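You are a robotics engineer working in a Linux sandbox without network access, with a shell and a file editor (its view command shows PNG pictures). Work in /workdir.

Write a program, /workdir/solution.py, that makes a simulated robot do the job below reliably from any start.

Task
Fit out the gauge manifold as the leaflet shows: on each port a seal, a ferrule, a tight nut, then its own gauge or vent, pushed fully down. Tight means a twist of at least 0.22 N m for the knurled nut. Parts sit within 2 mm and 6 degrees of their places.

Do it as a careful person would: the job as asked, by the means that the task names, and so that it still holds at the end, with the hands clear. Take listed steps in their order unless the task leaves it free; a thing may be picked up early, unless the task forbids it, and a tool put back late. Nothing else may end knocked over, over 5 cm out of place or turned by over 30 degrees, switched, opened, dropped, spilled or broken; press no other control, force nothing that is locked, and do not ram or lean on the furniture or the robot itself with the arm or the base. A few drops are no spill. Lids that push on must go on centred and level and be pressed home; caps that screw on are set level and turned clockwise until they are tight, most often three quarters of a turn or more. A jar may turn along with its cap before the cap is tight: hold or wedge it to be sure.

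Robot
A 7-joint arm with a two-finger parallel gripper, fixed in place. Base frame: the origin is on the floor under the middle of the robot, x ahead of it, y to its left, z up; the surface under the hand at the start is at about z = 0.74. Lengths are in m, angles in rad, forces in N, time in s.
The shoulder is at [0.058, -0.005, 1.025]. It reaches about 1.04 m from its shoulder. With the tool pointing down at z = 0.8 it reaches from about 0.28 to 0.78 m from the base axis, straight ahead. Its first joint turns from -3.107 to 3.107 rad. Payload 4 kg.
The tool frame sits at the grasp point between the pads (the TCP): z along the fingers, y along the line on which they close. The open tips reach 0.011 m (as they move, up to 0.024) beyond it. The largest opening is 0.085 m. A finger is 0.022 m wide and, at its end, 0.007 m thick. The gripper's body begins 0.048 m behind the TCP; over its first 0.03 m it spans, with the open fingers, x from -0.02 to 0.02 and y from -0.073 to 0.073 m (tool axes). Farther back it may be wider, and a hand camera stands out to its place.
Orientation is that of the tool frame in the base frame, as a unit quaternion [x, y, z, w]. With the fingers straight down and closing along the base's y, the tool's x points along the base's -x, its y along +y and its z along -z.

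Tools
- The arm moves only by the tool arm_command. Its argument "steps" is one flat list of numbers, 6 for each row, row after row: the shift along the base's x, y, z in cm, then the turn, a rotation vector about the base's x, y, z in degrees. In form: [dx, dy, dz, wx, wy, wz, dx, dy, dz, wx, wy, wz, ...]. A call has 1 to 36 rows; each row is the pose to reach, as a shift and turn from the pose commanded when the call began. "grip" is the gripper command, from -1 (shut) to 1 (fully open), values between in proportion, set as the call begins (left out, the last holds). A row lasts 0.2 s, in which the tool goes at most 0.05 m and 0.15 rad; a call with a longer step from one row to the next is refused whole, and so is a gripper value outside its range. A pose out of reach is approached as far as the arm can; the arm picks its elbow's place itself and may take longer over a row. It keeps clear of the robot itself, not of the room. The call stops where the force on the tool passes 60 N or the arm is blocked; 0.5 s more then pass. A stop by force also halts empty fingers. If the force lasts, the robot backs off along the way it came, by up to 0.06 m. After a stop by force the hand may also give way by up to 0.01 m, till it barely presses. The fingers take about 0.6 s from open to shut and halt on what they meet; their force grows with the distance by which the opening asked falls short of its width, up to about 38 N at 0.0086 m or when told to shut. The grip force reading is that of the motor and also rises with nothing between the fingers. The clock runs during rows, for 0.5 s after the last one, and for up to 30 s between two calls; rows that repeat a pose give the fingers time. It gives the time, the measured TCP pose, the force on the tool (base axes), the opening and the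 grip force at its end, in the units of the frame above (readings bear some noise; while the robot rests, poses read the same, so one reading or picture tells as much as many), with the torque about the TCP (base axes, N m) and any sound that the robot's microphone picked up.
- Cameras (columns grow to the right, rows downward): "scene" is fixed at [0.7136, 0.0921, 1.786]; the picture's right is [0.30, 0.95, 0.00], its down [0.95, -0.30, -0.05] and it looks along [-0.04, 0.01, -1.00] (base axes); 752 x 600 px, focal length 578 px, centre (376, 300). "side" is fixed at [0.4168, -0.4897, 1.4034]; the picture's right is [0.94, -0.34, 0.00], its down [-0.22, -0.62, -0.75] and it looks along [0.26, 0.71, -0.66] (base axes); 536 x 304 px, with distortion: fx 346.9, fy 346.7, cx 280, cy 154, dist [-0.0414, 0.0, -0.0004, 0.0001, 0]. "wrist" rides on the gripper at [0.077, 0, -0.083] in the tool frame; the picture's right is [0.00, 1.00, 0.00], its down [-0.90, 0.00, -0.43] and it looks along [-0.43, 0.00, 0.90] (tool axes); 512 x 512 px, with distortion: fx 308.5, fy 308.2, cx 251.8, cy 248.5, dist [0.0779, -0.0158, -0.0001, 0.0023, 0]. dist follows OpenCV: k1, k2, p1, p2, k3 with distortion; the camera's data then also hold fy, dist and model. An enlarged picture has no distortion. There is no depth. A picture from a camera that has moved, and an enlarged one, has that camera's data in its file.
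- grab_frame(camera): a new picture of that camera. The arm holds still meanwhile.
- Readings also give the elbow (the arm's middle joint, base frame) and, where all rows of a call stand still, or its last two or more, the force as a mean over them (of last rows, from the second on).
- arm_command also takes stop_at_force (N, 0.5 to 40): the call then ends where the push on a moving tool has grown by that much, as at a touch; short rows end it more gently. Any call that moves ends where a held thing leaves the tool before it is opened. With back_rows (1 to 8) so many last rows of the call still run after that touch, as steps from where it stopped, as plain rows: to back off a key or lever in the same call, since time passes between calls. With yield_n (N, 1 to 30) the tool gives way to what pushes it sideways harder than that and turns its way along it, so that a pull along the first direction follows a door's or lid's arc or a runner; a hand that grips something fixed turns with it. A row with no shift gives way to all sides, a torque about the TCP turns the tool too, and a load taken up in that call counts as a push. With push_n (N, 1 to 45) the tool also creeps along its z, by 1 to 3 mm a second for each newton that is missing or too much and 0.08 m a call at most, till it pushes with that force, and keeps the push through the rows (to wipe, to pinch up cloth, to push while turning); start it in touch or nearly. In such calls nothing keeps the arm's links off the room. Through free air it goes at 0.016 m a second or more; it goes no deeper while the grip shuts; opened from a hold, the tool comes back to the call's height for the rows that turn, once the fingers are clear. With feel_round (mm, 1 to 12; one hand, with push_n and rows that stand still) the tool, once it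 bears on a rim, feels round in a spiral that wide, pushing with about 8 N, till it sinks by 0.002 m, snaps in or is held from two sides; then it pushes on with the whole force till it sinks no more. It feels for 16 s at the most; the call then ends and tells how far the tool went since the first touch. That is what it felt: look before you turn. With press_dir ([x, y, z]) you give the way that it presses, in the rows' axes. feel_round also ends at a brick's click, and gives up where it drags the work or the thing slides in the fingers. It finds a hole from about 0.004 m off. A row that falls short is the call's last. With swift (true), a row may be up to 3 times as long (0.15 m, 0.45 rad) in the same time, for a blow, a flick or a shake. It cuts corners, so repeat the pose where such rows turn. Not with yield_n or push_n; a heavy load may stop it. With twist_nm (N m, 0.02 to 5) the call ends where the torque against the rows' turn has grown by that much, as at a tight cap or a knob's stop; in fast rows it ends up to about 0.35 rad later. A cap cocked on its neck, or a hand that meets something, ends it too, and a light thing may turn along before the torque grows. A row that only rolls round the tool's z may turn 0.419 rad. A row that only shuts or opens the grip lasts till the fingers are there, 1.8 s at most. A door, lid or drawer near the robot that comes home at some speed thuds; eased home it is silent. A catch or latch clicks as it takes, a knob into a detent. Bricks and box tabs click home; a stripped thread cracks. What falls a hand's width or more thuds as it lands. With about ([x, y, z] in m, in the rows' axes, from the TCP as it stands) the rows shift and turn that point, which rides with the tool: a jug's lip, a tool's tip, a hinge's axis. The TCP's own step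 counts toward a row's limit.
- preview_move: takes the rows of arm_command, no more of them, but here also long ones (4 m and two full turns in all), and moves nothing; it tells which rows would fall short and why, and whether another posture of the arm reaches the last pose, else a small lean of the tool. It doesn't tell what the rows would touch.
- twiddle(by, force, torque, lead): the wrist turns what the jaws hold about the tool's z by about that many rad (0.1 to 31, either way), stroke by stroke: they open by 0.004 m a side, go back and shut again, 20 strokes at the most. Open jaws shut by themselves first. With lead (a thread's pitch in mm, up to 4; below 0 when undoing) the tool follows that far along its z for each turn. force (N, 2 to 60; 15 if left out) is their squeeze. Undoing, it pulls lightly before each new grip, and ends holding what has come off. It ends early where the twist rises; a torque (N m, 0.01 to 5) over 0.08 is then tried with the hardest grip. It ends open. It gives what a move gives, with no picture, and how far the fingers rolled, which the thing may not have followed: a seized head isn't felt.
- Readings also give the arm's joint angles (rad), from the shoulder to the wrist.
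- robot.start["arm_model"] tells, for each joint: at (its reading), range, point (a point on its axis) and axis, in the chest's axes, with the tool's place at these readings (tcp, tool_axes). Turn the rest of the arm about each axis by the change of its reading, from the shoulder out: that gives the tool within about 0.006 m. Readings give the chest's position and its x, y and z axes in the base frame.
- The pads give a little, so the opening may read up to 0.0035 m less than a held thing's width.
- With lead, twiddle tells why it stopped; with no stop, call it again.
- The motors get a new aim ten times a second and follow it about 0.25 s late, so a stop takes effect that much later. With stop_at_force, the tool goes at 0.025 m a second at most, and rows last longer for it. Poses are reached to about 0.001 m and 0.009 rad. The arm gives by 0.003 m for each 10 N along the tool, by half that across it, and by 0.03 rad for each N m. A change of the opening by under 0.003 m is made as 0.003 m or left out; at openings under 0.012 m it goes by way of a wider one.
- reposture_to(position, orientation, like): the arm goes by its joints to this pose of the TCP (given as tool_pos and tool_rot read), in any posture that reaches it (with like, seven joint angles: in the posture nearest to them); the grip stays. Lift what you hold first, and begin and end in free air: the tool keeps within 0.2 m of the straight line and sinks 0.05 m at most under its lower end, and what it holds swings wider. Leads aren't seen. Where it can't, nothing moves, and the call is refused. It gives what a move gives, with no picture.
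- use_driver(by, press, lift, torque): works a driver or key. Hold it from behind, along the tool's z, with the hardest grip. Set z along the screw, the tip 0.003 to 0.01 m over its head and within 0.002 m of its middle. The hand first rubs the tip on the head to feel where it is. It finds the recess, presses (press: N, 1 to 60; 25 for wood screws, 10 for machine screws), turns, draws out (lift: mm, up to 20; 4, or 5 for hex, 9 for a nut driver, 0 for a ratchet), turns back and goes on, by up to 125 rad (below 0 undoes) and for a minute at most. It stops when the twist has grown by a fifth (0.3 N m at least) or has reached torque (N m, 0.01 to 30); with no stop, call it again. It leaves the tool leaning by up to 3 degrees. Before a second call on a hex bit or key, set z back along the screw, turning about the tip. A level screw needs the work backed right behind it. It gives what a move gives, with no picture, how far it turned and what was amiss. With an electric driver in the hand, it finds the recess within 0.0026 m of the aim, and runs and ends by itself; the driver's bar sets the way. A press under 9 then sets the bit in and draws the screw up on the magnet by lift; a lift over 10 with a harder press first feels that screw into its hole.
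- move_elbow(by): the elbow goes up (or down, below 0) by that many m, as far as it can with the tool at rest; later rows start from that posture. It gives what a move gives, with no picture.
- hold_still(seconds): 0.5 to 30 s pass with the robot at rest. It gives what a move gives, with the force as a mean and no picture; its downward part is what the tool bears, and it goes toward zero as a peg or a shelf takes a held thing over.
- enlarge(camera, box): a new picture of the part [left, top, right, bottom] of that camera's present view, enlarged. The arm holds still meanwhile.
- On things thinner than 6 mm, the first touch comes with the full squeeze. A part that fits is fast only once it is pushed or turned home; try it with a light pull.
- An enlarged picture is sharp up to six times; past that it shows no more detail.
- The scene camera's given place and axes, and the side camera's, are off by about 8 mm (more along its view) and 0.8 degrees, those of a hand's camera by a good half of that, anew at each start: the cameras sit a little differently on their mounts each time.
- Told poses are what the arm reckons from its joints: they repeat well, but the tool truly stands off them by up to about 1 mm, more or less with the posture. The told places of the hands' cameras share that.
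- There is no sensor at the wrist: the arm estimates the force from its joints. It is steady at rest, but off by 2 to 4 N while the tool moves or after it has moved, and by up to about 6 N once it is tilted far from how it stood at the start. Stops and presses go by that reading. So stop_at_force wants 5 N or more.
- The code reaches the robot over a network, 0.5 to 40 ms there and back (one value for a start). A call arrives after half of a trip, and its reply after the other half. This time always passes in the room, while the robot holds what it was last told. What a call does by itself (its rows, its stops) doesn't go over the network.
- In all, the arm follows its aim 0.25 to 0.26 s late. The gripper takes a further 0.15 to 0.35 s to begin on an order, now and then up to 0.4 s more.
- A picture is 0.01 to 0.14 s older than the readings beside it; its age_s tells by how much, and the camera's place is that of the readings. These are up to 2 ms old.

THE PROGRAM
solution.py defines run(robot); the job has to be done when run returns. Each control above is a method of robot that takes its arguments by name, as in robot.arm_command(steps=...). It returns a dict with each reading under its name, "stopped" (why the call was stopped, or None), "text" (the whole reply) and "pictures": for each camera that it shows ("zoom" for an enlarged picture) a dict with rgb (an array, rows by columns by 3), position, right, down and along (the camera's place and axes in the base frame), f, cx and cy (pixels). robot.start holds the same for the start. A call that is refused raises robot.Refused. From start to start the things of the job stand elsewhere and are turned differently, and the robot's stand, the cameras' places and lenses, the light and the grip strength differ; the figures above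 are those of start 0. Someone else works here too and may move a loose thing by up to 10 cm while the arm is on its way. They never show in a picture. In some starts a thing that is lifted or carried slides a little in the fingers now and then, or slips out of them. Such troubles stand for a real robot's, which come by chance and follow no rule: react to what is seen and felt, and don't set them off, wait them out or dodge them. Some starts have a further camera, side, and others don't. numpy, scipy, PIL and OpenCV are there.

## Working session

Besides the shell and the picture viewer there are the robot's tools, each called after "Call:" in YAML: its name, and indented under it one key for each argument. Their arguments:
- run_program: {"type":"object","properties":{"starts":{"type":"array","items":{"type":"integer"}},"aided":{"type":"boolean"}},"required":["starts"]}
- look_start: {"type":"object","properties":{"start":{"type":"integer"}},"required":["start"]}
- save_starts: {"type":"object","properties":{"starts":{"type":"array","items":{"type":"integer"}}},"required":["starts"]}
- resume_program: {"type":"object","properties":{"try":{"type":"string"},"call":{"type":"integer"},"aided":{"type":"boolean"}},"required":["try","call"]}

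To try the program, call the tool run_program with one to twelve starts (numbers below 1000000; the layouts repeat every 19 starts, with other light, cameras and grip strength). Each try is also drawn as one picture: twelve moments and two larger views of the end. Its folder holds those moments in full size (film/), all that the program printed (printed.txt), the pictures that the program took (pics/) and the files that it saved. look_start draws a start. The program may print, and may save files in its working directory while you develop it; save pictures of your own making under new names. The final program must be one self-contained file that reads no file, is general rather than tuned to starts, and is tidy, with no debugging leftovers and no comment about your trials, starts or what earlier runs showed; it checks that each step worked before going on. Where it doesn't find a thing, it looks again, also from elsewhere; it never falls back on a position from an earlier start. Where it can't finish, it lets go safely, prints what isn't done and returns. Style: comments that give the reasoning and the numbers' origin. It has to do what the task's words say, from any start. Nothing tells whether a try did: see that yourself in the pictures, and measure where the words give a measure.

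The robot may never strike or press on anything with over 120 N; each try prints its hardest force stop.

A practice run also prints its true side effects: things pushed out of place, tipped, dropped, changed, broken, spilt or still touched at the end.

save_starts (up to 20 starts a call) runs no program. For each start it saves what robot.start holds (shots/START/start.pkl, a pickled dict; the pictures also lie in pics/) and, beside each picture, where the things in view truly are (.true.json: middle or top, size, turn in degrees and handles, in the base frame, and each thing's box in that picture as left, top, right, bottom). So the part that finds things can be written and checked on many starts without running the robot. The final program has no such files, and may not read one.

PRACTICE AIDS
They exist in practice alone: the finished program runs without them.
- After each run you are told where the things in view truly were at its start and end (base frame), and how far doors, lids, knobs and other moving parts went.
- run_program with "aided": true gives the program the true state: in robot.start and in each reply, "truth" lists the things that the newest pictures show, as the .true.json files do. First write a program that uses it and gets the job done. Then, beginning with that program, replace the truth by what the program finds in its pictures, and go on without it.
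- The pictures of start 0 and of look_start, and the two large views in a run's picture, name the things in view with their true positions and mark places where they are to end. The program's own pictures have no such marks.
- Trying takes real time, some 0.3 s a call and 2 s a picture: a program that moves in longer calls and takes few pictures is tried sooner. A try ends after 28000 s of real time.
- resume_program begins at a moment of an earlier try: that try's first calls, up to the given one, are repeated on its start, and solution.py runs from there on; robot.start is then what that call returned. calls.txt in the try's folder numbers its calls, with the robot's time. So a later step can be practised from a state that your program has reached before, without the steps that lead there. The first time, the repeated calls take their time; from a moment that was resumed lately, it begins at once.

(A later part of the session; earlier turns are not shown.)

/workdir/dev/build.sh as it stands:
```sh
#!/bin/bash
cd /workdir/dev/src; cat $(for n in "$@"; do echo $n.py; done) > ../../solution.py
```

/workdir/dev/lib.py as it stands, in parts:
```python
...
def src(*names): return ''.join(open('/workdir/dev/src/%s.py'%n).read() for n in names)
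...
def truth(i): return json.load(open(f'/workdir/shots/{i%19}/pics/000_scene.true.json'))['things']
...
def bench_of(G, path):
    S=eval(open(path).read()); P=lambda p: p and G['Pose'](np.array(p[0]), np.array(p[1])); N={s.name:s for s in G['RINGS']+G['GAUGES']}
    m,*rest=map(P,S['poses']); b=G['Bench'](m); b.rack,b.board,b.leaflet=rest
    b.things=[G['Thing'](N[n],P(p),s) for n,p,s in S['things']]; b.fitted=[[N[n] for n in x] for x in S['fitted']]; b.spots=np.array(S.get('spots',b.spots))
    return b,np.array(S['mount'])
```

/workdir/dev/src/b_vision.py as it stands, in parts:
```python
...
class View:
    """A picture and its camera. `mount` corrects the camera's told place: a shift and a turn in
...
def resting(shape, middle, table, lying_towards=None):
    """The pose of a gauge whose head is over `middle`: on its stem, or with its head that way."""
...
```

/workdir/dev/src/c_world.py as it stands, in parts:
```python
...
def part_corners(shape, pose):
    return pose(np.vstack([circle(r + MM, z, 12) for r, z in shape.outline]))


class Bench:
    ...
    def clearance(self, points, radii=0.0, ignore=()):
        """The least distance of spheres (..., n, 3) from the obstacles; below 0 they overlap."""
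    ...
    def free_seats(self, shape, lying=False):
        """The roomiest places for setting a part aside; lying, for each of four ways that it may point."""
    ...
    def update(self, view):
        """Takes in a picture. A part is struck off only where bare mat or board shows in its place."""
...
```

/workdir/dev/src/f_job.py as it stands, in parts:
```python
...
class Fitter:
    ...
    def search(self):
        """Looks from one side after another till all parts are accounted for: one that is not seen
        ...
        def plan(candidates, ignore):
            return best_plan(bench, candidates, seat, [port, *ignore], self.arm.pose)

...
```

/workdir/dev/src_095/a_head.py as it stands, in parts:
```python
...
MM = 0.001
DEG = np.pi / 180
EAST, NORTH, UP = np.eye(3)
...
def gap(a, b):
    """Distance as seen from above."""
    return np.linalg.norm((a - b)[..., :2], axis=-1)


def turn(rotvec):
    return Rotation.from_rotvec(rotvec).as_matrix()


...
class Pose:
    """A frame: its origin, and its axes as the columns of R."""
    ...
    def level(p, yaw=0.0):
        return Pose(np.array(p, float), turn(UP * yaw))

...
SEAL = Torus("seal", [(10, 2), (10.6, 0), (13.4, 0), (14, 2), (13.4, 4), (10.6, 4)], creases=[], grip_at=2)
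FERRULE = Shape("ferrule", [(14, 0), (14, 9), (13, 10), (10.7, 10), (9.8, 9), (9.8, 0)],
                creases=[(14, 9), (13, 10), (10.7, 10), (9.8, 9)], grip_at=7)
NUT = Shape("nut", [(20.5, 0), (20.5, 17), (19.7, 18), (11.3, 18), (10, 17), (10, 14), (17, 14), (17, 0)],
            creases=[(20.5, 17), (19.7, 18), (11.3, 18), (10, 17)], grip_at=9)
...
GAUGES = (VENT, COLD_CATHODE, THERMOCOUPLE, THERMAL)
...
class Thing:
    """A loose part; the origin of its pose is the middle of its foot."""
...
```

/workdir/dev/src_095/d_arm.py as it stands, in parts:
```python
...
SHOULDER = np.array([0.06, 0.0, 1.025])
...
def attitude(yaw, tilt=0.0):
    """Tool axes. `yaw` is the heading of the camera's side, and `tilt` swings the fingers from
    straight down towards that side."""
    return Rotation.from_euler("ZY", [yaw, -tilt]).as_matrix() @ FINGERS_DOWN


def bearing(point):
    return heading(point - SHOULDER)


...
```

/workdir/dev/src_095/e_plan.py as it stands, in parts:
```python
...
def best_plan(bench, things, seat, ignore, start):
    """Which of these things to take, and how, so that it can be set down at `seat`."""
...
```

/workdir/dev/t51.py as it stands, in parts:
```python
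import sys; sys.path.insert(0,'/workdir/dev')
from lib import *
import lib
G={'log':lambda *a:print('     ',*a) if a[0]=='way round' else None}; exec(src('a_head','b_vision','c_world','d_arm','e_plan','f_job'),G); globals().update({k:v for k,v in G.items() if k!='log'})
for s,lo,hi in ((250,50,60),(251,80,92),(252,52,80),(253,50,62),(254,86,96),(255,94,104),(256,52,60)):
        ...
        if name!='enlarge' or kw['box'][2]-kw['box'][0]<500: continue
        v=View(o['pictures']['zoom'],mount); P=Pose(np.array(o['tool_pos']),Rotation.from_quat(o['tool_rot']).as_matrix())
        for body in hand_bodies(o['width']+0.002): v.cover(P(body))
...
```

```bash
cd /workdir && python3 - <<'E'
s=open('dev/t51.py').read()
s=s.replace("        v=View(o['pictures']","        o=dict(next(R[j][2] for j in range(n,0,-1) if 'tool_pos' in R[j][2]),**o)\n        v=View(o['pictures']")
open('dev/t51.py','w').write(s)
E
python3 dev/t51.py
cat > dev/t52.py <<'E'
"""How often has a toppled gauge no grasp?"""
import sys; sys.path.insert(0,'/workdir/dev')
from lib import *
G={'log':lambda *a:None}; exec(src('a_head','b_vision','c_world','d_arm','e_plan','f_job'),G); globals().update({k:v for k,v in G.items() if k!='log'})
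RUNS={0: '094_start247', 1: '094_start248', 2: '096_start249', 3: '096_start250', 4: '096_start251', 5: '096_start252', 6: '096_start253', 7: '096_start254', 8: '096_start255', 9: '096_start256', 10: '093_start238', 11: '093_start239', 12: '093_start240', 13: '094_start241', 14: '094_start242', 15: '094_start243', 16: '094_start244', 17: '094_start245', 18: '094_start246'}
out=[]
for k in map(int,sys.argv[2:]):
    b,_=bench_of(G,sorted(glob.glob(f'runs/{RUNS[k]}/state_*'))[0]); rng=np.random.default_rng(k)
    start=Pose(np.array([0.5,0,0.95]),attitude(bearing(b.manifold.p)))
    for t in truth(k):
        sh=next((s for s in GAUGES if s.name==t['name']),None)
        if not sh: continue
        c=np.array(t['centre']); port=GAUGES.index(sh); line=''
        if gap(c,SHOULDER)<0.68: out+=[(k,sh.name,None,'near')]*12; continue
        b.fitted=[[SEAL,FERRULE,NUT] for _ in range(4)]
        for a in np.arange(12)*30*DEG+bearing(c):
            d=turn(UP*a)[:,0]; head=c+d*(sh.grip_at-0.015)+rng.normal(0,0.015,3)
            th=Thing(sh,resting(sh,head,b.table,a)); b.things=[]
            if b.clearance(part_corners(sh,th.pose)*[1,1,0]+UP*(b.table+MM))<0: line+='#'; out.append((k,sh.name,None,'blocked')); continue
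            b.things=[th]; seat=Pose.level(b.ports[port])
            ok=best_plan(b,[th],seat,[port],start) and 'D' or any(best_plan(b,[th],s,[],start) for ly in (False,True) for s in b.free_seats(sh,ly)[:8]) and 'a' or '-'
            line+=ok; out.append((k,sh.name,(th.pose.p,th.pose.R),ok))
        print(k,sh.name[:12].ljust(12),'r %.2f'%gap(c,SHOULDER),line,flush=True)
pickle.dump(out,open(sys.argv[1],'wb'))
E
(timeout 560 python3 dev/t52.py /tmp/a.pkl 0 1 2 3 4 5 6 7 8 > /tmp/a.txt & timeout 560 python3 dev/t52.py /tmp/b.pkl 9 10 11 12 13 14 15 16 17 18 > /tmp/b.txt; wait); cat /tmp/a.txt /tmp/b.txt
```

```text
096_start250
      way round [(array([ 0.888, -0.061,  0.761]), 1.85), (array([ 0.909, -0.014,  0.761]), 0.66)]
   52 thermal gauge 0.88 [ 4. -3.  1.]
      way round [(array([ 0.885, -0.059,  0.761]), 1.98), (array([ 0.907, -0.024,  0.761]), 0.92)]
   55 thermal gauge 0.86 [ 1. -1.  1.]
      way round [(array([ 0.885, -0.06 ,  0.761]), 2.13), (array([ 0.906, -0.026,  0.761]), 0.9)]
   57 thermal gauge 0.93 [ 1. -2.  1.]
096_start251
      way round [(array([0.591, 0.597, 0.765]), 1.74), (array([0.589, 0.631, 0.765]), 0.85)]
   82 cold cathode gauge 0.89 [-1.  2.  0.]
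      way round [(array([0.607, 0.617, 0.765]), 0.85), (array([0.572, 0.614, 0.765]), 1.02)]
   84 cold cathode gauge 0.88 [-20.  19.   0.]
      way round [(array([0.591, 0.596, 0.765]), 2.1), (array([0.588, 0.631, 0.765]), 1.07)]
   86 cold cathode gauge 0.94 [-1.  1.  0.]
      way round [(array([0.59 , 0.596, 0.765]), 1.58), (array([0.588, 0.631, 0.765]), 0.98)]
   88 cold cathode gauge 0.86 [-2.  1.  0.]
      way round [(array([0.592, 0.596, 0.765]), 1.71), (array([0.588, 0.632, 0.765]), 1.19)]
   90 cold cathode gauge 0.9 [-0.  1.  0.]
096_start252
      way round [(array([0.517, 0.768, 0.766]), 0.58), (array([0.528, 0.737, 0.766]), 1.34)]
   54 cold cathode gauge 0.83 [1. 1. 1.]
      way round [(array([0.526, 0.735, 0.766]), 1.41), (array([0.516, 0.773, 0.766]), 0.59)]
   57 cold cathode gauge 0.81 [-1. -1.  1.]
      way round [(array([0.524, 0.735, 0.766]), 1.34), (array([0.512, 0.781, 0.766]), 0.55)]
   59 cold cathode gauge 0.81 [-3. -1.  1.]
      way round [(array([0.526, 0.735, 0.766]), 1.36), (array([0.518, 0.768, 0.766]), 0.73)]
   61 cold cathode gauge 0.77 [-1. -1.  1.]
      way round [(array([0.554, 0.796, 0.766]), 1.86), (array([0.508, 0.794, 0.766]), 0.97)]
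   70 cold cathode gauge 0.73 [-2.  0.  1.]
      way round [(array([0.555, 0.797, 0.766]), 1.8), (array([0.509, 0.794, 0.766]), 0.93)]
   72 cold cathode gauge 0.72 [-1.  1.  1.]
      way round [(array([0.555, 0.795, 0.766]), 1.67), (array([0.509, 0.794, 0.766]), 0.85)]
   74 cold cathode gauge 0.76 [-1. -1.  1.]
      way round [(array([0.555, 0.797, 0.766]), 1.89), (array([0.509, 0.793, 0.766]), 0.99)]
   76 cold cathode gauge 0.71 [-1.  1.  1.]
      way round [(array([0.556, 0.796, 0.766]), 1.73), (array([0.51 , 0.793, 0.766]), 0.85)]
   78 cold cathode gauge 0.75 [-0. -0.  1.]
096_start253
      way round [(array([0.632, 0.692, 0.765]), 1.97), (array([0.654, 0.718, 0.765]), 0.93)]
   51 cold cathode gauge 0.94 [-1.  1.  0.]
      way round [(array([0.654, 0.718, 0.765]), 0.84), (array([0.632, 0.693, 0.765]), 1.99)]
   54 cold cathode gauge 0.89 [-1.  2.  0.]
      way round [(array([0.632, 0.692, 0.765]), 1.91), (array([0.654, 0.718, 0.765]), 0.86)]
   56 cold cathode gauge 0.91 [-1.  1.  0.]
      way round [(array([0.655, 0.718, 0.765]), 0.87), (array([0.633, 0.693, 0.765]), 2.01)]
   58 cold cathode gauge 0.9 [-0.  2.  0.]
      way round [(array([0.632, 0.693, 0.765]), 1.89), (array([0.654, 0.718, 0.765]), 0.81)]
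   60 cold cathode gauge 0.89 [-1.  2.  0.]
096_start254
      way round [(array([0.518, 0.716, 0.756]), 1.64), (array([0.497, 0.738, 0.756]), 0.41)]
   88 thermocouple gauge 0.82 [0. 1. 0.]
      way round [(array([0.518, 0.716, 0.756]), 1.68), (array([0.489, 0.731, 0.756]), 0.49)]
   91 thermocouple gauge 0.84 [-0.  1.  0.]
      way round [(array([0.518, 0.715, 0.756]), 1.48), (array([0.489, 0.731, 0.756]), 0.55)]
   93 thermocouple gauge 0.85 [-0.  0.  0.]
      way round [(array([0.518, 0.716, 0.756]), 1.64), (array([0.489, 0.732, 0.756]), 0.5)]
   95 thermocouple gauge 0.85 [-0.  1.  0.]
096_start255
   96 vent fitting 0.79 [ 35. -24.  -4.]
   99 vent fitting 0.83 [ 1. -2. -4.]
   101 vent fitting 0.95 [ 1. -1. -4.]
   103 vent fitting 0.94 [ 1. -1. -4.]
096_start256
      way round [(array([0.745, 0.59 , 0.765]), 1.85), (array([0.768, 0.615, 0.765]), 0.77)]
   53 cold cathode gauge 0.81 [-1.  2.  0.]
      way round [(array([0.745, 0.591, 0.765]), 1.75), (array([0.768, 0.616, 0.765]), 0.68)]
   56 cold cathode gauge 0.82 [-1.  3.  0.]
      way round [(array([0.745, 0.591, 0.765]), 1.92), (array([0.768, 0.616, 0.765]), 0.82)]
   58 cold cathode gauge 0.86 [-1.  3.  0.]
0 cold cathode r 0.93 ----D##-----
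0 vent fitting r 0.85 a--#-#-D##-a
1 thermocouple r 0.91 -----DDDD---
1 cold cathode r 0.73 a########-D#
2 thermal gaug r 0.90 ----DD####--
2 cold cathode r 0.98 -----DD-----
3 thermal gaug r 0.79 aaaaDD####-a
5 thermocouple r 0.72 ##DD###DD-##
6 cold cathode r 0.93 -----DDD#---
7 thermal gaug r 0.73 ###########a
7 thermocouple r 0.96 -----DDD----
7 cold cathode r 0.72 ############
7 vent fitting r 0.88 -a--DDDD#--a
8 thermocouple r 0.69 aa###D###D#a
9 thermal gaug r 0.72 ###-######aa
9 cold cathode r 0.92 ----####----
10 thermal gaug r 0.73 aa-#-####Da#
10 vent fitting r 0.84 -a--####D#-a
11 vent fitting r 0.82 aaaDDDDD-#aa
12 vent fitting r 0.68 aaDDDDDDDDDa
13 cold cathode r 0.85 #--#########
14 cold cathode r 0.70 ####-#######
15 thermal gaug r 0.78 aaaaDDDa###a
15 cold cathode r 0.76 a-###-###D#a
16 vent fitting r 0.83 aaaaDDD##--a
18 thermal gaug r 0.91 -----DDD-##-
18 thermocouple r 0.86 aa--DDD###-a
```

```bash
cd /workdir && cat dev/drops.py | head -30; echo; grep -H "gauge\|vent" runs/0[5-9]*_start10*/printed.txt runs/0[3-9]*_start[0-9]/printed.txt 2>/dev/null | grep "left the\|slipped" | cut -c6-90; ls -d runs/*_start10[0-9][0-9] | wc -l
python3 - <<'E'
import glob,re,numpy as np
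SH=np.array([0.06,0])
for f in sorted(glob.glob('/workdir/runs/*/log.txt')):
    run=f.split('/')[3]
    if int(run[:3])<30: continue
    L=open(f).read().splitlines(); plan=None
    if any('TEST DROP' in l or 'LAID' in l for l in L): continue
    for i,l in enumerate(L):
        if '] plan' in l: plan=l
        if 'TROUBLE' in l and ('left the' in l or 'slipped' in l) and plan and ('gauge' in plan or 'vent' in plan):
            nm=plan.split('plan ')[1][:7]; p=np.array(list(map(float,re.search(r'\[([-\d. ]+)\] tilt',plan)[1].split())))[:2]
            nxt=next((m for m in (re.search(nm+r'(_LYING)?\(([-\d.]+) ([-\d.]+)',x) for x in L[i:i+40] if 'things' in x) if m),None)
            q=nxt and np.array([float(nxt[2]),float(nxt[3])]); u=(p-SH)/np.linalg.norm(p-SH)
            print(run,nm,'r %.2f'%np.linalg.norm(p-SH),'tilt',plan.split('tilt ')[1].split()[0],l[l.index('TROUBLE')+8:][:18], nxt and (nxt[1] or 'up', 'out %.3f side %.3f'%((q-p)@u,np.cross(u,q-p))))
E
```

```text
import sys; sys.path.insert(0,'dev')
import pickle,glob,os,numpy as np,re
np.set_printoptions(precision=3,suppress=True,linewidth=200)
def light(d):
    out=[]; f=open(f'/workdir/runs/{d}/rec.pkl','rb')
    while True:
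        try: out.append(pickle.load(f))
        except EOFError: return out
if __name__=='__main__':
  for run in [r[5:] for a in sys.argv[1:] for r in sorted(glob.glob(f'runs/{a}*')) if os.path.exists(r+'/rec.pkl')]:
    R=light(run)
    for i,(n,kw,o) in enumerate(R):
        if o.get('stopped') and 'left the tool' in o['stopped']:
            g=max(j for j in range(i) if R[j][0]=='arm_command' and 'grip' in R[j][1] and len(R[j][1]['steps'])==6)
            p0=np.array(R[g][2]['tool_pos'])
            name=[m for m in re.findall(r'\[(\d+)\] measure (\w+)',open(f'runs/{run}/log.txt').read()) if int(m[0])<=i][-1][1]
            def T(j): return [t for t in R[j][2].get('truth') or [] if name in t['name'] and 'board' not in t['name'] and not (name=='thermal' and 'couple' in t['name'])]
            before=[np.array(t['centre']) for j in range(max(0,g-40),g) for t in T(j) if np.linalg.norm(np.array(t['centre'])-p0)>0.06]
            print(run,i,name,'t %.1f'%(o['time_s']-R[g][2]['time_s']),'calls',i-g,'from',p0,'to',np.array(o['tool_pos']),'w',R[g][2]['width'],R[g][2]['gripper_force'],'->',o['width'],o['stopped'][:17])
            seen=None
            for j in range(i,min(i+9,len(R))):
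                now=[(t['centre'],t.get('tilt')) for t in T(j) if all(np.linalg.norm(b-t['centre'])>0.003 for b in before)]
                if now and now!=seen: print('      ',j,now); seen=now

081_start1044/printed.txt:Setting the vent fitting aside: stopped in row 6: the held 
095_start1048/printed.txt:Port 4, thermal gauge: stopped in row 7: the held thing lef
095_start1052/printed.txt:Port 4, thermal gauge: stopped in row 7: the held thing lef
095_start1058/printed.txt:Port 1, vent fitting: stopped in row 8: the held thing left
77
034_start31 vent fi r 0.46 tilt -90 stopped in row 7:  ('_LYING', 'out -0.003 side -0.002')
034_start39 cold ca r 0.73 tilt 10 stopped in row 6:  ('up', 'out 0.001 side -0.002')
038_start69 cold ca r 0.59 tilt 50 stopped in row 10: ('_LYING', 'out 0.010 side 0.059')
038_start75 vent fi r 0.56 tilt 0 stopped in row 6:  ('up', 'out 0.000 side 0.001')
039_start74 cold ca r 0.50 tilt 0 stopped in row 8:  ('up', 'out -0.035 side -0.168')
051_start109 thermoc r 0.65 tilt 0 stopped in row 9:  None
053_start125 cold ca r 0.50 tilt 0 stopped in row 6:  ('up', 'out -0.003 side 0.003')
053_start131 cold ca r 0.50 tilt 0 stopped in row 5:  ('up', 'out -0.010 side -0.092')
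056_start1008 vent fi r 0.54 tilt 0 stopped in row 9:  ('up', 'out 0.001 side -0.001')
058_start154 thermal r 0.90 tilt 40 stopped in row 6:  ('up', 'out 0.001 side 0.002')<stdin>:14: DeprecationWarning: Arrays of 2-dimensional vectors are deprecated. Use arrays of 3-dimensional vectors instead. (deprecated in NumPy 2.0)
```

```bash
cd /workdir; ls; ls dev | head -150; diff -r dev/src dev/src_095; cmp solution.py dev/solution_095.py && echo same
```

```text
dev
pics
runs
shots
solution.py
start0
v
b.sh
ba0.py
base0.py
base1.py
build.sh
cal.pkl
calls.py
cat.py
drops.py
ds.py
e1.py
e10.py
e2.py
e3.py
e4.py
e5.py
e6.py
e7.py
e8.py
e9.py
ed.py
final.py
fixed.pkl
hand.py
holds.py
lg.sh
lib.py
mont.py
pm.py
pm2.py
pm3.py
pm4.py
probe.py
prof.py
q.py
r.sh
rel.pkl
sim.py
sim2.py
sim3.py
solution_064.py
solution_080.py
solution_081.py
solution_095.py
src
src_026
src_029
src_034
src_035
src_036
src_038
src_039
src_051
src_053
src_055
src_058
src_062
src_064
src_069
src_077
src_080
src_081
src_095
strays.pkl
sum.py
t1.py
t10.py
t11.py
t12.py
t13.py
t14.py
t15.py
t16.py
t17.py
t18.py
t19.py
t2.py
t20.py
t21.py
t22.py
t23.py
t24.py
t25.py
t26.py
t27.py
t28.py
t29.py
t3.py
t30.py
t31.py
t32.py
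t33.py
t34.py
t35.py
t36.py
t37.py
t38.py
t39.py
t4.py
t40.py
t41.py
t42.py
t43.py
t44.py
t45.py
t46.py
t47.py
t48.py
t49.py
t5.py
t50.py
t51.py
t52.py
t6.py
t7.py
t8.py
t9.py
unused.py
vis0.py
diff -r dev/src/b_vision.py dev/src_095/b_vision.py
358,365d357
< def right_way_round(view, shape, pose):
<     """Off the mat a steel stem is as grey as what it lies on, so its edges tell which way it points."""
<     fits = [fit_shape(view, shape, pose.turned(UP * half, pose(UP * shape.grip_at)), on_table(2 * MM, 8, 4 * DEG, 2))
<             for half in (0, np.pi)]
<     log('way round', [(p(UP * shape.height / 2), round(float(s), 2)) for p, s in fits]) #DEV
<     return max(fits, key=lambda fit: fit[1])[0]
< 
< 
diff -r dev/src/c_world.py dev/src_095/c_world.py
29d28
<         self.slipped = {}               # where the hand was when a part of each kind last slipped out
117,121d115
<     def toppled_off(self, shape, point):
<         """Beyond the mat's end, a gauge is believed only within two lengths of where it slipped out."""
<         return (shape in self.slipped and gap(point, self.slipped[shape]) < 0.22
<                 and abs(self.manifold.local(point)[0]) > MAT_END)
< 
173,174c167
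<                 pose, score = find_gauge(view, shape, self.table,
<                                          lambda head: self.may_hold_part(head) or self.toppled_off(shape, head))
---
>                 pose, score = find_gauge(view, shape, self.table, self.may_hold_part)
176,180c169
<                 if score < (0.68 if shape is VENT else 0.55):
<                     continue
<                 if self.toppled_off(shape, pose(UP * shape.grip_at)):
<                     found.append(Thing(shape, right_way_round(view, shape, pose), score))
<                 elif view.amid_mat(pose.p):
---
>                 if score > (0.68 if shape is VENT else 0.55) and view.amid_mat(pose.p):
diff -r dev/src/f_job.py dev/src_095/f_job.py
706d705
<             self.bench.slipped[self.held] = arm.pose.p
Only in dev/src: x28.py
same
```

```bash
cd /workdir; cat dev/src/x28.py; cat dev/b.sh; cat dev/final.py; wc -l dev/src/*.py solution.py
```

```text
def _work(f):
    f.find_bench(); f.calibrate(); f.survey(); f.search()
    b, arm = f.bench, f.arm; rng = np.random.default_rng(int(abs(arm.mount).sum() * 1e9) % 2**31)
    f.done = {(s, p) for p in range(4) for s in STEPS[p][:4]}
    order = sorted(range(4), key=lambda p: -b.manifold.local(b.loose(GAUGES[p])[0].middle)[0])
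    for port in order[:2]:
        shape = GAUGES[port]
        try:
            t = b.loose(shape)[0]; x, y, _ = b.manifold.local(t.middle)
            for k in range(80):
                p = b.manifold([0.42, y if k == 0 and x > 0.33 else rng.uniform(-0.15, 0.1), 0])
                seat = resting(shape, p, b.table)
                if gap(p, SHOULDER) < 0.86 and best_plan(b, [t], seat, [], arm.pose): break
            else: continue
            f.take(shape, seat); a = f.approach(seat, []); f.travel(a.hover); f.come_down(a)
            out = turn(UP * rng.uniform(-0.8, 0.8)) @ b.manifold.R[:, 0]
            arm.move(a.goal.shifted(UP * 0.012).turned(np.cross(UP, out) * 14 * DEG, seat.p))
            log('TEST DROP', shape.name, b.manifold.local(p), gap(p, SHOULDER))
            arm.grip(FULL_OPENING); f.robot.hold_still(seconds=1); f.retreat = None
            arm.move(raised(arm.pose, hand_spheres(FULL_OPENING), b.table + CRUISE)); arm.grip(0)
            f.recover(False)
            for t in f.robot.grab_frame(camera='scene').get('truth') or []:
                if t['name'] == shape.name: log('LIES', b.manifold.local(t['centre']), gap(np.array(t['centre']), SHOULDER), t['tilt'])
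        except Trouble as e:
            log('HOOK TROUBLE', e); f.recover(True)
        f.do(shape, port)
    f.done |= {(GAUGES[p], p) for p in order[2:]}
Fitter.work = _work
#!/bin/bash
/workdir/dev/build.sh a_head b_vision c_world d_arm e_plan f_job "$@" rec; python3 -m pyflakes /workdir/solution.py 2>/dev/null; python3 -c "exec(open('/workdir/solution.py').read())"
"""Builds the final solution.py: no recorder, no #DEV lines."""
import re,sys
text=''.join(open(f'/workdir/dev/src/{n}.py').read() for n in 'a_head b_vision c_world d_arm e_plan f_job'.split())
out=[]; depth=None
for line in text.split('\n'):
    if line.endswith('#DEV1'): depth=len(line)-len(line.lstrip()); continue
    if line.endswith('#DEV'): continue
    if depth is not None:
        if len(line)-len(line.lstrip())>depth: line=line[4:]
        else: depth=None
    out.append(line)
text='\n'.join(out).rstrip()+'\n'
text=re.sub(r'\n{2,}(# -{20,})',r'\n\n\n\1',text)
assert 'DEV' not in text and 'log(' not in text and 'dbg(' not in text
dest=sys.argv[1] if len(sys.argv)>1 else '/workdir/solution.py'
open(dest,'w').write(text); exec(text,{}); print(dest,text.count('\n'),'lines; longest',max(map(len,text.split('\n'))))
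   227 dev/src/a_head.py
   410 dev/src/b_vision.py
   261 dev/src/c_world.py
   210 dev/src/d_arm.py
   189 dev/src/e_plan.py
   857 dev/src/f_job.py
    64 dev/src/rec.py
    16 dev/src/x1.py
    35 dev/src/x10.py
    19 dev/src/x11.py
    10 dev/src/x12.py
     6 dev/src/x13.py
     8 dev/src/x14.py
    11 dev/src/x15.py
     7 dev/src/x16.py
    35 dev/src/x17.py
    21 dev/src/x18.py
    32 dev/src/x19.py
     2 dev/src/x2.py
    33 dev/src/x20.py
    26 dev/src/x21.py
     4 dev/src/x22.py
    18 dev/src/x23.py
    16 dev/src/x24.py
    28 dev/src/x25.py
    30 dev/src/x26.py
    20 dev/src/x27.py
    29 dev/src/x28.py
    26 dev/src/x3.py
    10 dev/src/x4.py
    31 dev/src/x5.py
    12 dev/src/x6.py
    16 dev/src/x7.py
    17 dev/src/x8.py
     8 dev/src/x9.py
  2079 solution.py
  4823 total
```

```bash
cd /workdir; cat dev/src/a_head.py dev/src/c_world.py
```

```text
"""Fits out the gauge manifold: a seal, a ferrule, a tight nut and a gauge on each of four ports.

The steps follow the leaflet: all seals, all ferrules, all nuts, then the gauges. The hand camera
is first calibrated on the ports, which are bolted down. From then on each wide picture updates a
list of the loose things, and each grasp is chosen against that list for reach and clearance. A
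part is measured on the table, again in the fingers, and last in its place.

Lengths are in m and angles in rad; the tables of shapes are in mm.
"""
import itertools
from contextlib import suppress
from copy import copy
from dataclasses import dataclass, replace
from functools import cached_property

import cv2
import numpy as np
from scipy.optimize import least_squares
from scipy.spatial.transform import Rotation

MM = 0.001
DEG = np.pi / 180
EAST, NORTH, UP = np.eye(3)


class Trouble(Exception):
    """A step did not work; the caller looks again and tries anew."""


class NoRoom(Trouble):
    """No grasp fits; something has to be set aside first."""


class Lost(Trouble):
    """A part is nowhere to be seen."""


# ---------------------------------------------------------------------------------- geometry

def unit(v):
    return v / np.linalg.norm(v, axis=-1, keepdims=True)


def wrap(angle):
    return (angle + np.pi) % (2 * np.pi) - np.pi


def heading(v):
    return np.arctan2(v[..., 1], v[..., 0])


def gap(a, b):
    """Distance as seen from above."""
    return np.linalg.norm((a - b)[..., :2], axis=-1)


def turn(rotvec):
    return Rotation.from_rotvec(rotvec).as_matrix()


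def lattice(*axes):
    """All combinations of the given values, one to a row."""
    return np.stack(np.meshgrid(*axes, indexing="ij"), -1).reshape(-1, len(axes)).astype(float)


def circle(radius, z=0.0, n=48):
    a = np.arange(n) * 2 * np.pi / n
    return np.stack([radius * np.cos(a), radius * np.sin(a), np.full(n, z)], 1)


@dataclass(eq=False)
class Pose:
    """A frame: its origin, and its axes as the columns of R."""
    p: np.ndarray
    R: np.ndarray

    @staticmethod
    def level(p, yaw=0.0):
        return Pose(np.array(p, float), turn(UP * yaw))

    @property
    def axis(self):
        return self.R[:, 2]

    @property
    def yaw(self):
        return heading(self.R[:, 0])

    def __call__(self, local):
        return np.asarray(local) @ self.R.T + self.p

    def __mul__(self, inner):
        return Pose(self(inner.p), self.R @ inner.R)

    def local(self, points):
        return (np.asarray(points) - self.p) @ self.R

    def inverse(self):
        return Pose(self.local(np.zeros(3)), self.R.T)

    def shifted(self, by):
        return Pose(self.p + by, self.R)

    def turned(self, rotvec, pivot):
        R = turn(rotvec)
        return Pose(R @ (self.p - pivot) + pivot, R @ self.R)


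# ------------------------------------------------------------------------------------ shapes
# All sizes were measured in enlarged pictures of the calibrated hand camera.

MAT, WHITE, DARK, YELLOW, RED, BLUE, GREEN, OTHER, STEEL, BRASS = range(10)
SHINE = {STEEL: WHITE, BRASS: YELLOW}   # bare metal has a colour only where it mirrors the ceiling


class Shape:
    """A turned part. Its outline runs up the outside and, for a ring, down the inside, as
    (radius, height over the foot) and, for a gauge, the finish of the stretch that follows."""

    def __init__(self, name, outline, creases, grip_at=0.0):
        self.name = name
        self.outline = np.array([row[:2] for row in outline]) * MM
        self.finishes = [row[-1] for row in outline]
        self.creases = np.array(creases) * MM   # the circles that show as edges
        self.radius, self.height = self.outline.max(0)
        self.grip_at = grip_at * MM             # the height at which the pads bear
        # The section on a 0.25 mm raster, shrunk so that no surface hides itself.
        section = np.zeros((480, 128), np.uint8)
        cv2.fillPoly(section, [np.round(self.outline / (0.25 * MM) + [0, 8]).astype(np.int32)], 1)
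        self.section = cv2.erode(section, np.ones((3, 3), np.uint8))

    def hides(self, points, eye):
        """Which points, given in the part's frame, it hides from an eye in that frame."""
        walk = points[:, None] + unit(eye - points)[:, None] * np.geomspace(MM, 0.11, 40)[:, None]
        r = np.clip(np.hypot(walk[..., 0], walk[..., 1]) / (0.25 * MM) + 0.5, 0, 127).astype(int)
        z = np.clip(walk[..., 2] / (0.25 * MM) + 8.5, 0, 479).astype(int)
        return self.section[z, r].any(1)

    def stretches(self):
        return zip(self.outline, self.outline[1:], self.finishes)

    def edges(self, eye):
        """Points on the visible creases and long flanks, and the way the edge runs at each."""
        points = [circle(r, z, 72) for r, z in self.creases]
        ways = [np.cross(UP, ring) for ring in points]
        for (r0, z0), (r1, z1), _ in self.stretches():
            if r0 == r1 and z1 - z0 > 10 * MM and np.hypot(*eye[:2]) > 1.3 * r0:
                spread = np.arccos(r0 / np.hypot(*eye[:2]))
                for a in heading(eye) + np.array([-spread, spread]):
                    points.append(lattice([r0 * np.cos(a)], [r0 * np.sin(a)], np.arange(z0, z1, MM)))
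                    ways.append(np.tile(UP, (len(points[-1]), 1)))
        points, ways = np.vstack(points), unit(np.vstack(ways))
        seen = ~self.hides(points, eye)
        return points[seen], ways[seen]


class Torus(Shape):
    """A ring of round cord: its edges are its outline, which depends on the eye."""

    def edges(self, eye):
        cord = self.height / 2
        core = circle(self.radius - cord, cord, 72)
        ways = unit(np.cross(UP, core))
        out = cord * unit(np.cross(ways, eye - core))
        return np.vstack([core + out, core - out]), np.vstack([ways, ways])


SEAL = Torus("seal", [(10, 2), (10.6, 0), (13.4, 0), (14, 2), (13.4, 4), (10.6, 4)], creases=[], grip_at=2)
FERRULE = Shape("ferrule", [(14, 0), (14, 9), (13, 10), (10.7, 10), (9.8, 9), (9.8, 0)],
                creases=[(14, 9), (13, 10), (10.7, 10), (9.8, 9)], grip_at=7)
NUT = Shape("nut", [(20.5, 0), (20.5, 17), (19.7, 18), (11.3, 18), (10, 17), (10, 14), (17, 14), (17, 0)],
            creases=[(20.5, 17), (19.7, 18), (11.3, 18), (10, 17)], grip_at=9)
UPENDED_NUT = Shape("upended nut", [(20.5, 0), (20.5, 17), (19.7, 18), (18, 18), (17, 17), (17, 4), (10, 4), (10, 0)],
                    creases=[(20.5, 17), (19.7, 18), (18, 18), (17, 17), (10, 4)])
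PORT = Shape("port", [(15, 0), (15, 9), (16.8, 11), (16.8, 19.3), (16.2, 20), (15, 20), (14.2, 19.3),
                      (14.2, 12.8), (10.6, 12.8), (9.9, 12), (9.9, 0)],
             creases=[(16.8, 19.3), (16.2, 20), (15, 20), (14.2, 19.3), (10.6, 12.8)])

STEM = [(0, 0, OTHER), (9.5, 0, STEEL), (9.5, 42, OTHER)]
VENT = Shape("vent fitting",
             STEM + [(13, 42, BRASS), (13, 70, BRASS), (4.5, 70, OTHER), (4.5, 76, YELLOW),
                     (17.2, 76, YELLOW), (17.2, 90, YELLOW), (15, 92, YELLOW), (0, 92, YELLOW)],
             creases=[(9.5, 0), (13, 42), (13, 70), (17.2, 76), (17, 90), (15, 92)], grip_at=83)
COLD_CATHODE = Shape("cold cathode gauge",
                     STEM + [(17, 42, STEEL), (17, 50, BLUE), (25, 50, BLUE), (25, 94, BLUE),
                             (23, 96, BLUE), (7, 96, STEEL), (7, 110, STEEL), (0, 110, STEEL)],
                     creases=[(9.5, 0), (25, 50), (25, 94), (23, 96), (7, 110)], grip_at=78)
THERMOCOUPLE = Shape("thermocouple gauge",
                     STEM + [(15.8, 42, GREEN), (15.8, 84, GREEN), (14.8, 84, DARK), (14.8, 93, DARK),
                             (14, 94, DARK), (3.8, 94, DARK), (3.8, 105, DARK), (0, 105, DARK)],
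                     creases=[(9.5, 0), (15.8, 42), (15.8, 84), (14.8, 93), (14, 94), (3.8, 105)], grip_at=70)
THERMAL = Shape("thermal gauge",
                STEM + [(13, 42, STEEL), (13, 50, RED), (20, 50, RED), (20, 97, RED), (17, 100, RED),
                        (6, 100, DARK), (6, 108, DARK), (0, 108, DARK)],
                creases=[(9.5, 0), (20, 50), (20, 97), (17, 100), (6, 108)], grip_at=80)

RINGS = (SEAL, FERRULE, NUT)
# In the leaflet's order from the yellow end cap: VENT, HIGH VAC, FORELINE, ROUGH.
GAUGES = (VENT, COLD_CATHODE, THERMOCOUPLE, THERMAL)
PAINT = {VENT: YELLOW, COLD_CATHODE: BLUE, THERMOCOUPLE: GREEN, THERMAL: RED}

# The manifold's frame lies on the table under the middle of its bar, x away from the end cap.
PORT_FEET = np.array([[x, 0, 56] for x in (-120, -40, 40, 120)]) * MM
BAR_TOP = 52 * MM
MAT_END, MAT_FRONT = 0.44, 0.26   # the mat, which lies under it, reaches this far along x and y
END_CAP = np.array([-176, 0, 50]) * MM
RIDGE_Y, RIDGE_TOP = 30 * MM, 15 * MM   # the seals lie on two ridges that run along their board's x
LEAFLET_SLOPE = np.array([0, np.sin(30 * DEG), np.cos(30 * DEG)])   # from its lower edge, x, up


@dataclass(eq=False)
class Thing:
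    """A loose part; the origin of its pose is the middle of its foot."""
    shape: Shape
    pose: Pose
    score: float = 0.0    # the best that it has matched in this place
    askew: bool = False   # a ring that may not lie flat, or the right way up, as its pose says
    steep: bool = False   # such a ring on its side; then its faces look along the y of its pose

    @property
    def middle(self):
        return self.pose(UP * self.shape.height / 2)

    @property
    def upright(self):
        return self.pose.axis[2] > 0.7


# ------------------------------------------------------------------------------------- bench

def block(pose, centre, half, top, rounding=0.0, owner=None):
    """An obstacle as seen from above: a rectangle with rounded corners, solid from `top` down.
    `centre` and `half` (mm) are in the frame `pose`; `top` (mm) is over its origin."""
    x, y, _ = pose(np.append(centre, 0) * MM)
    return (x, y, pose.yaw, half[0] * MM, half[1] * MM, rounding * MM, pose.p[2] + top * MM), owner


def box_corners(pose, low, high):
    return pose(lattice(*zip(low, high)) * MM)


def part_corners(shape, pose):
    return pose(np.vstack([circle(r + MM, z, 12) for r, z in shape.outline]))


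class Bench:
    """What is known of the table: the furniture, the loose parts and what each port holds."""

    def __init__(self, manifold):
        self.manifold = manifold
        self.ports = list(manifold(PORT_FEET))
        self.rack = self.board = self.leaflet = None
        self.spots = np.empty((0, 3))   # places on the mat, in easy reach, where a part could be set aside
        self.things = []
        self.fitted = [[] for _ in PORT_FEET]
        self.slipped = {}               # where the hand was when a part of each kind last slipped out

    @property
    def table(self):
        return self.manifold.p[2]

    def loose(self, shape):
        return [thing for thing in self.things if thing.shape is shape]

    def wanted(self, shape):
        """How many parts of this kind are not yet on the manifold."""
        return (len(self.ports) if shape in RINGS else 1) - sum(shape in f for f in self.fitted)

    def missing(self):
        """The kind of each part that is neither on the manifold nor known to lie somewhere."""
        return [shape for shape in GAUGES + RINGS for _ in range(self.wanted(shape) - len(self.loose(shape)))]

    def part_blocks(self, thing):
        """Gauges stand on thin stems and fall at a touch, so they get 3 mm more room."""
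        shape, pose = thing.shape, thing.pose
        size, tall = shape.radius / MM, shape.height / MM
        if shape in RINGS:
            return [block(pose, (0, 0), (0, 0), 2 * size if thing.askew else tall, size, thing)]
        if thing.upright:
            shoulder = max(z for r, z in shape.outline if r > 0.012) / MM
            return [block(pose, (0, 0), (0, 0), shoulder + 3, size + 3, thing),
                    block(pose, (0, 0), (0, 0), tall + 3, 10, thing)]
        along = Pose.level([*pose.p[:2], self.table], heading(pose.axis))
        return [block(along, (21, 0), (21, 10), size + 11, 1, thing),
                block(along, ((tall + 42) / 2, 0), ((tall - 42) / 2, size), 2 * size, 1, thing)]

    def blocks(self):
        """All obstacles, each with the loose thing or the port that it belongs to, if any."""
        m = self.manifold
        found = [block(m, (0, 0), (155, 22.5), BAR_TOP / MM), block(m, (-169, 0), (14, 22.5), 56)]
        for x in (-99, 99):   # the brackets, and their bolt heads
            found += [block(m, (x, 0), (16, 64), 6), block(m, (x, 0), (0, 53), 12, 6)]
        for i, (foot, fitted) in enumerate(zip(self.ports, self.fitted)):
            at, top = Pose.level(foot), (35, 20.5) if NUT in fitted else (27 if FERRULE in fitted else 20, 17)
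            found.append(block(at, (0, 0), (0, 0), *top, owner=i))
            found += [b for shape in fitted if shape in GAUGES
                      for b in ((row, i) for row, _ in self.part_blocks(Thing(shape, at)))]
        if self.rack:
            found.append(block(self.rack, (0, 0), (65, 65), 32, 2))
        if self.board:
            found.append(block(self.board, (0, 0), (55, 55), 6, 1))
            found += [block(self.board, (0, y), (46, 6), 15, owner=self.board) for y in (-30, 30)]
        if self.leaflet:   # its slope as a flight of steps, with 12 mm to spare: it stands loose
            for y, z in np.linspace(0, 300, 16)[1:, None] * LEAFLET_SLOPE[1:]:
                found.append(block(self.leaflet, (0, y + 15), (215, 22), z + 5, 12, self.leaflet))
        return found + [b for thing in self.things for b in self.part_blocks(thing)]

    def clearance(self, points, radii=0.0, ignore=()):
        """The least distance of spheres (..., n, 3) from the obstacles; below 0 they overlap."""
        rows = np.array([row for row, owner in self.blocks() if owner is None or owner not in ignore], np.float32)
        points = points.astype(np.float32)
        least = np.full(points.shape[:-2], np.inf)
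        low, high = (f(points.reshape(-1, 3), 0) for f in (np.min, np.max))
        for x, y, yaw, half_x, half_y, rounding, top in rows:
            size = np.hypot(half_x, half_y) + rounding + np.max(radii) + 0.03
            if top < low[2] - np.max(radii) - 0.03 or np.any(np.maximum(low[:2] - (x, y), (x, y) - high[:2]) > size):
                continue
            dx, dy = points[..., 0] - x, points[..., 1] - y
            u = np.abs(dx * np.cos(yaw) + dy * np.sin(yaw)) - half_x
            v = np.abs(dy * np.cos(yaw) - dx * np.sin(yaw)) - half_y
            side = np.hypot(np.maximum(u, 0), np.maximum(v, 0)) + np.minimum(np.maximum(u, v), 0) - rounding
            over = points[..., 2] - top
            distance = np.hypot(np.maximum(side, 0), np.maximum(over, 0)) + np.minimum(np.maximum(side, over), 0)
            least = np.minimum(least, (distance - radii).min(-1))
        return least

    def in_sight(self, thing, eye):
        """Whether most of the part's top shows from there."""
        rim = thing.pose(circle(thing.shape.radius, thing.shape.height, 12))
        lines = rim[:, None] + (eye - rim)[:, None] * np.linspace(0.03, 1, 40)[:, None]
        return np.mean(self.clearance(lines, ignore=[thing]) > 0) > 0.8

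    def may_hold_part(self, point, on_bar=False):
        """On or hard by the mat, off the manifold and this side of the leaflet."""
        x, y, _ = self.manifold.local(point)
        over_bar = -0.19 < x < 0.16 and abs(y) < 0.028
        if abs(x) > MAT_END + 0.05 or not -0.35 < y < MAT_FRONT + 0.03 or (over_bar and not on_bar):
            return False
        if self.leaflet is None:
            return True
        x, y, _ = self.leaflet.local(point)
        return y < 0 or (abs(x) > 0.22 and y < 0.12)

    def toppled_off(self, shape, point):
        """Beyond the mat's end, a gauge is believed only within two lengths of where it slipped out."""
        return (shape in self.slipped and gap(point, self.slipped[shape]) < 0.22
                and abs(self.manifold.local(point)[0]) > MAT_END)

    def free_seats(self, shape, lying=False):
        """The roomiest places for setting a part aside; lying, for each of four ways that it may point."""
        chosen, level = [], self.table + MM * (shape is SEAL)   # the tips stand out under a seal
        for way in np.array([180, 90, -90, 0]) * DEG if lying else [None]:
            seats = [resting(shape, spot, level, bearing(spot) + way if lying else None) for spot in self.spots]
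            rooms = self.clearance(np.array([part_corners(shape, seat) for seat in seats])) if seats else []
            apart = []
            for i in np.argsort(rooms)[::-1]:
                if rooms[i] > 15 * MM and all(gap(seats[i].p, other.p) > 0.07 for other in apart):
                    apart.append(seats[i])
            chosen += enumerate(apart[:4])
        return [seat for _, seat in sorted(chosen, key=lambda ranked: ranked[0])]

    def cover_furniture(self, view, like=None):
        """Covers all of it, or only what could pass for that kind of ring."""
        grey = like in (None, NUT)
        view.cover(box_corners(self.manifold, (-184, -21, 14), (-166, 21, 56)))
        for foot, fitted in zip(self.ports, self.fitted):
            if grey or like in fitted:
                radius, top = (21, 31) if grey else (16, 27)
                view.cover(foot + np.vstack([circle(radius * MM, z * MM, 12) for z in (10, top)]))
            for shape in set(fitted) & set(GAUGES):
                view.cover(part_corners(shape, Pose.level(foot)))
        if grey:
            view.cover(box_corners(self.manifold, (-184, -23, 0), (156, 23, 55)))
        if grey and self.rack:
            view.cover(box_corners(self.rack, (-67, -67, 0), (67, 67, 31)))
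        if like is NUT:
            for x, y in lattice([-99, 99], [-1, 1]):
                view.cover(box_corners(self.manifold, (x - 17, y * 24, 0), (x + 17, y * 65, 8)))
            if self.board:
                view.cover(box_corners(self.board, (-57, -57, 0), (57, 57, 7)))
        if self.leaflet:
            face = self.leaflet(on_leaflet(frame_points(215, 152, 0, 10)))
            face = face[view.camera.local(face)[:, 2] > 0.02]
            if len(face):
                view.cover(face)

    def on_board(self, point):
        return self.board is not None and np.abs(self.board.local(point)[:2]).max() < 0.05

    def on_ridge(self, thing):
        foot = thing.pose.p
        return thing.shape is SEAL and not thing.askew and self.on_board(foot) and foot[2] > self.table + RIDGE_TOP / 2

    def spot(self, view):
        """The loose parts in a picture."""
        found = []
        view.cover(box_corners(self.manifold, (-184, -21, 14), (-168, 21, 55)))   # the cap is as yellow as the vent
        for shape in GAUGES:
            if self.wanted(shape):
                pose, score = find_gauge(view, shape, self.table,
                                         lambda head: self.may_hold_part(head) or self.toppled_off(shape, head))
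                # A gauge scores 0.63 to 0.9, and a ferrule up to 0.6 as the vent's knob.
                if score < (0.68 if shape is VENT else 0.55):
                    continue
                if self.toppled_off(shape, pose(UP * shape.grip_at)):
                    found.append(Thing(shape, right_way_round(view, shape, pose), score))
                elif view.amid_mat(pose.p):
                    found.append(Thing(shape, pose, score))
        self.cover_furniture(view)
        for thing in found:
            view.cover(part_corners(thing.shape, thing.pose))
        centre = view.on_plane(np.array(view.rgb.shape[1::-1]) / 2, self.table)
        reach = min(0.55, np.linalg.norm(centre - view.camera.p) * max(view.rgb.shape) / 2 / view.f * 1.2)
        # Nuts stand out best, and a ferrule's shadow can pass for a seal: hence order and limits.
        for shape, least in ((NUT, 0.8), (FERRULE, 0.55), (SEAL, 0.8)):
            if not self.wanted(shape):
                continue
            rings = [ring for ring in find_rings(view, shape, self.table, centre, reach, least)
                     if not self.on_board(ring[1]) and view.amid_mat(ring[1])]
            if shape is SEAL:   # holes and shadows are dark rings too, so it has to lie on bare mat
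                rings = [ring for ring in rings if view.share(MAT, ring[1] + circle(0.02)).mean() > 0.4]
                if self.board:
                    rings += [ring for ring in find_rings(view, shape, self.table + RIDGE_TOP, self.board.p, 0.06, 0.6)
                              if self.on_board(ring[1])]
            found += [Thing(shape, Pose.level(foot), score) for score, foot in rings
                      if view.overlooks(foot) and self.may_hold_part(foot)
                      and all(gap(foot, other.middle) > 0.02 for other in found if other.shape in RINGS)]
        # A seal beside the ridges, or on top of a nut, is not at the height that it was taken to be.
        for seal in (thing for thing in found if thing.shape is SEAL):
            if self.on_board(seal.middle):
                seal.askew = abs(abs(self.board.local(seal.middle)[1]) - RIDGE_Y) > 8 * MM
            else:
                seal.askew = any(other.shape is NUT and gap(seal.middle, other.middle) < 0.03 for other in found)
        return found

    def glimpses(self, view):
        """Missing gauges whose paint shows in a picture that has been taken in, as if they stood there."""
        return [Thing(shape, resting(shape, view.on_plane(view.pixels(point), self.table + shape.grip_at), self.table))
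                for shape in GAUGES if shape in self.missing()
                for point in view.blobs(PAINT[shape], self.table + shape.radius, 150e-6)
                if self.may_hold_part(point) and view.amid_mat(point)
                and all(gap(point, thing.middle) > 0.02 for thing in self.things)]

    def strays(self, view, shape):
        """Patches of a ring's colour and size in an enlargement that nothing known accounts for."""
        self.cover_furniture(view, like=shape)
        for thing in self.things:
            if shape is not SEAL or thing.shape in (SEAL, THERMAL):   # red in the shade is brown
                view.cover(part_corners(thing.shape, thing.pose))
        found, sloping = [], [self.leaflet, *(thing for thing in self.things if thing.askew or thing.shape in GAUGES)]
        for pixel, *sides in ring_patches(view, shape):
            # It rests on the first level top that the line of sight meets.
            line = np.linspace(view.camera.p, view.on_plane(pixel, self.table), 300)
            z = line[np.append(self.clearance(line[:-1, None], ignore=sloping) < 0, True).argmax(), 2]
            middle = view.on_plane(pixel, z + shape.radius / 2)
            halves = [view.on_plane(pixel + side, middle[2]) - middle for side in sides]
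            short, long = sorted(halves, key=np.linalg.norm)
            narrow, wide = np.linalg.norm([short, long], axis=1)
            right_size = abs(wide / shape.radius - 1) < 0.24 and narrow > 0.3 * shape.height
            on_mat = shape is not NUT or view.share(MAT, middle + circle(0.03)).mean() > 0.3   # much else is grey
            if right_size and on_mat and self.may_hold_part(middle, on_bar=True):
                pose = Pose.level([*middle[:2], z], heading(long))
                found.append(Thing(shape, pose, askew=True, steep=narrow < 0.8 * wide))
        log('strays', shape.name, [(t.pose.p, round(t.pose.yaw / DEG), t.steep) for t in found]) #DEV
        return found

    def update(self, view):
        """Takes in a picture. A part is struck off only where bare mat or board shows in its place."""
        self.rack = self.rack and follow_square(view, RACK_LOOK, self.rack)
        self.board = self.board and follow_square(view, BOARD_LOOK, self.board)
        found = self.spot(view)
        gone = [old for old in self.things if view.overlooks(old.middle) and view.share(
            WHITE if self.on_board(old.middle) else MAT,
            old.pose(circle(0.85 * old.shape.radius, old.shape.grip_at, 16))).mean() > 0.85]
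        doubted = [old for old in self.things if old.askew]
        self.things = [thing for thing in self.things if thing not in gone]
        for new in found:
            new.askew |= any(old.shape is new.shape and gap(new.middle, old.middle) < 0.02 for old in doubted)
            twins = [old for old in self.loose(new.shape) if new.shape in GAUGES or gap(new.middle, old.middle) < 0.02]
            for old in twins:
                if gap(new.middle, old.middle) < 0.02 and new.upright == old.upright:
                    new.score = max(new.score, old.score)
            if all(new.score > 0.9 * old.score for old in twins):
                self.things = [thing for thing in self.things if thing not in twins] + [new]
        for old in gone:   # a ring that has not turned up elsewhere may be standing there on its side
            if old.shape in RINGS and old.shape in self.missing():
                self.things.append(replace(old, askew=True))
        log('things', ' '.join('%s%s(%.3f %.3f %.2f)' % (t.shape.name[:7], '_ASKEW' if t.askew else '' if t.upright else '_LYING', *t.middle[:2], t.score) for t in self.things)) #DEV
```

```bash
cd /workdir; dev/b.sh x28 && echo built
```

```text
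built
```

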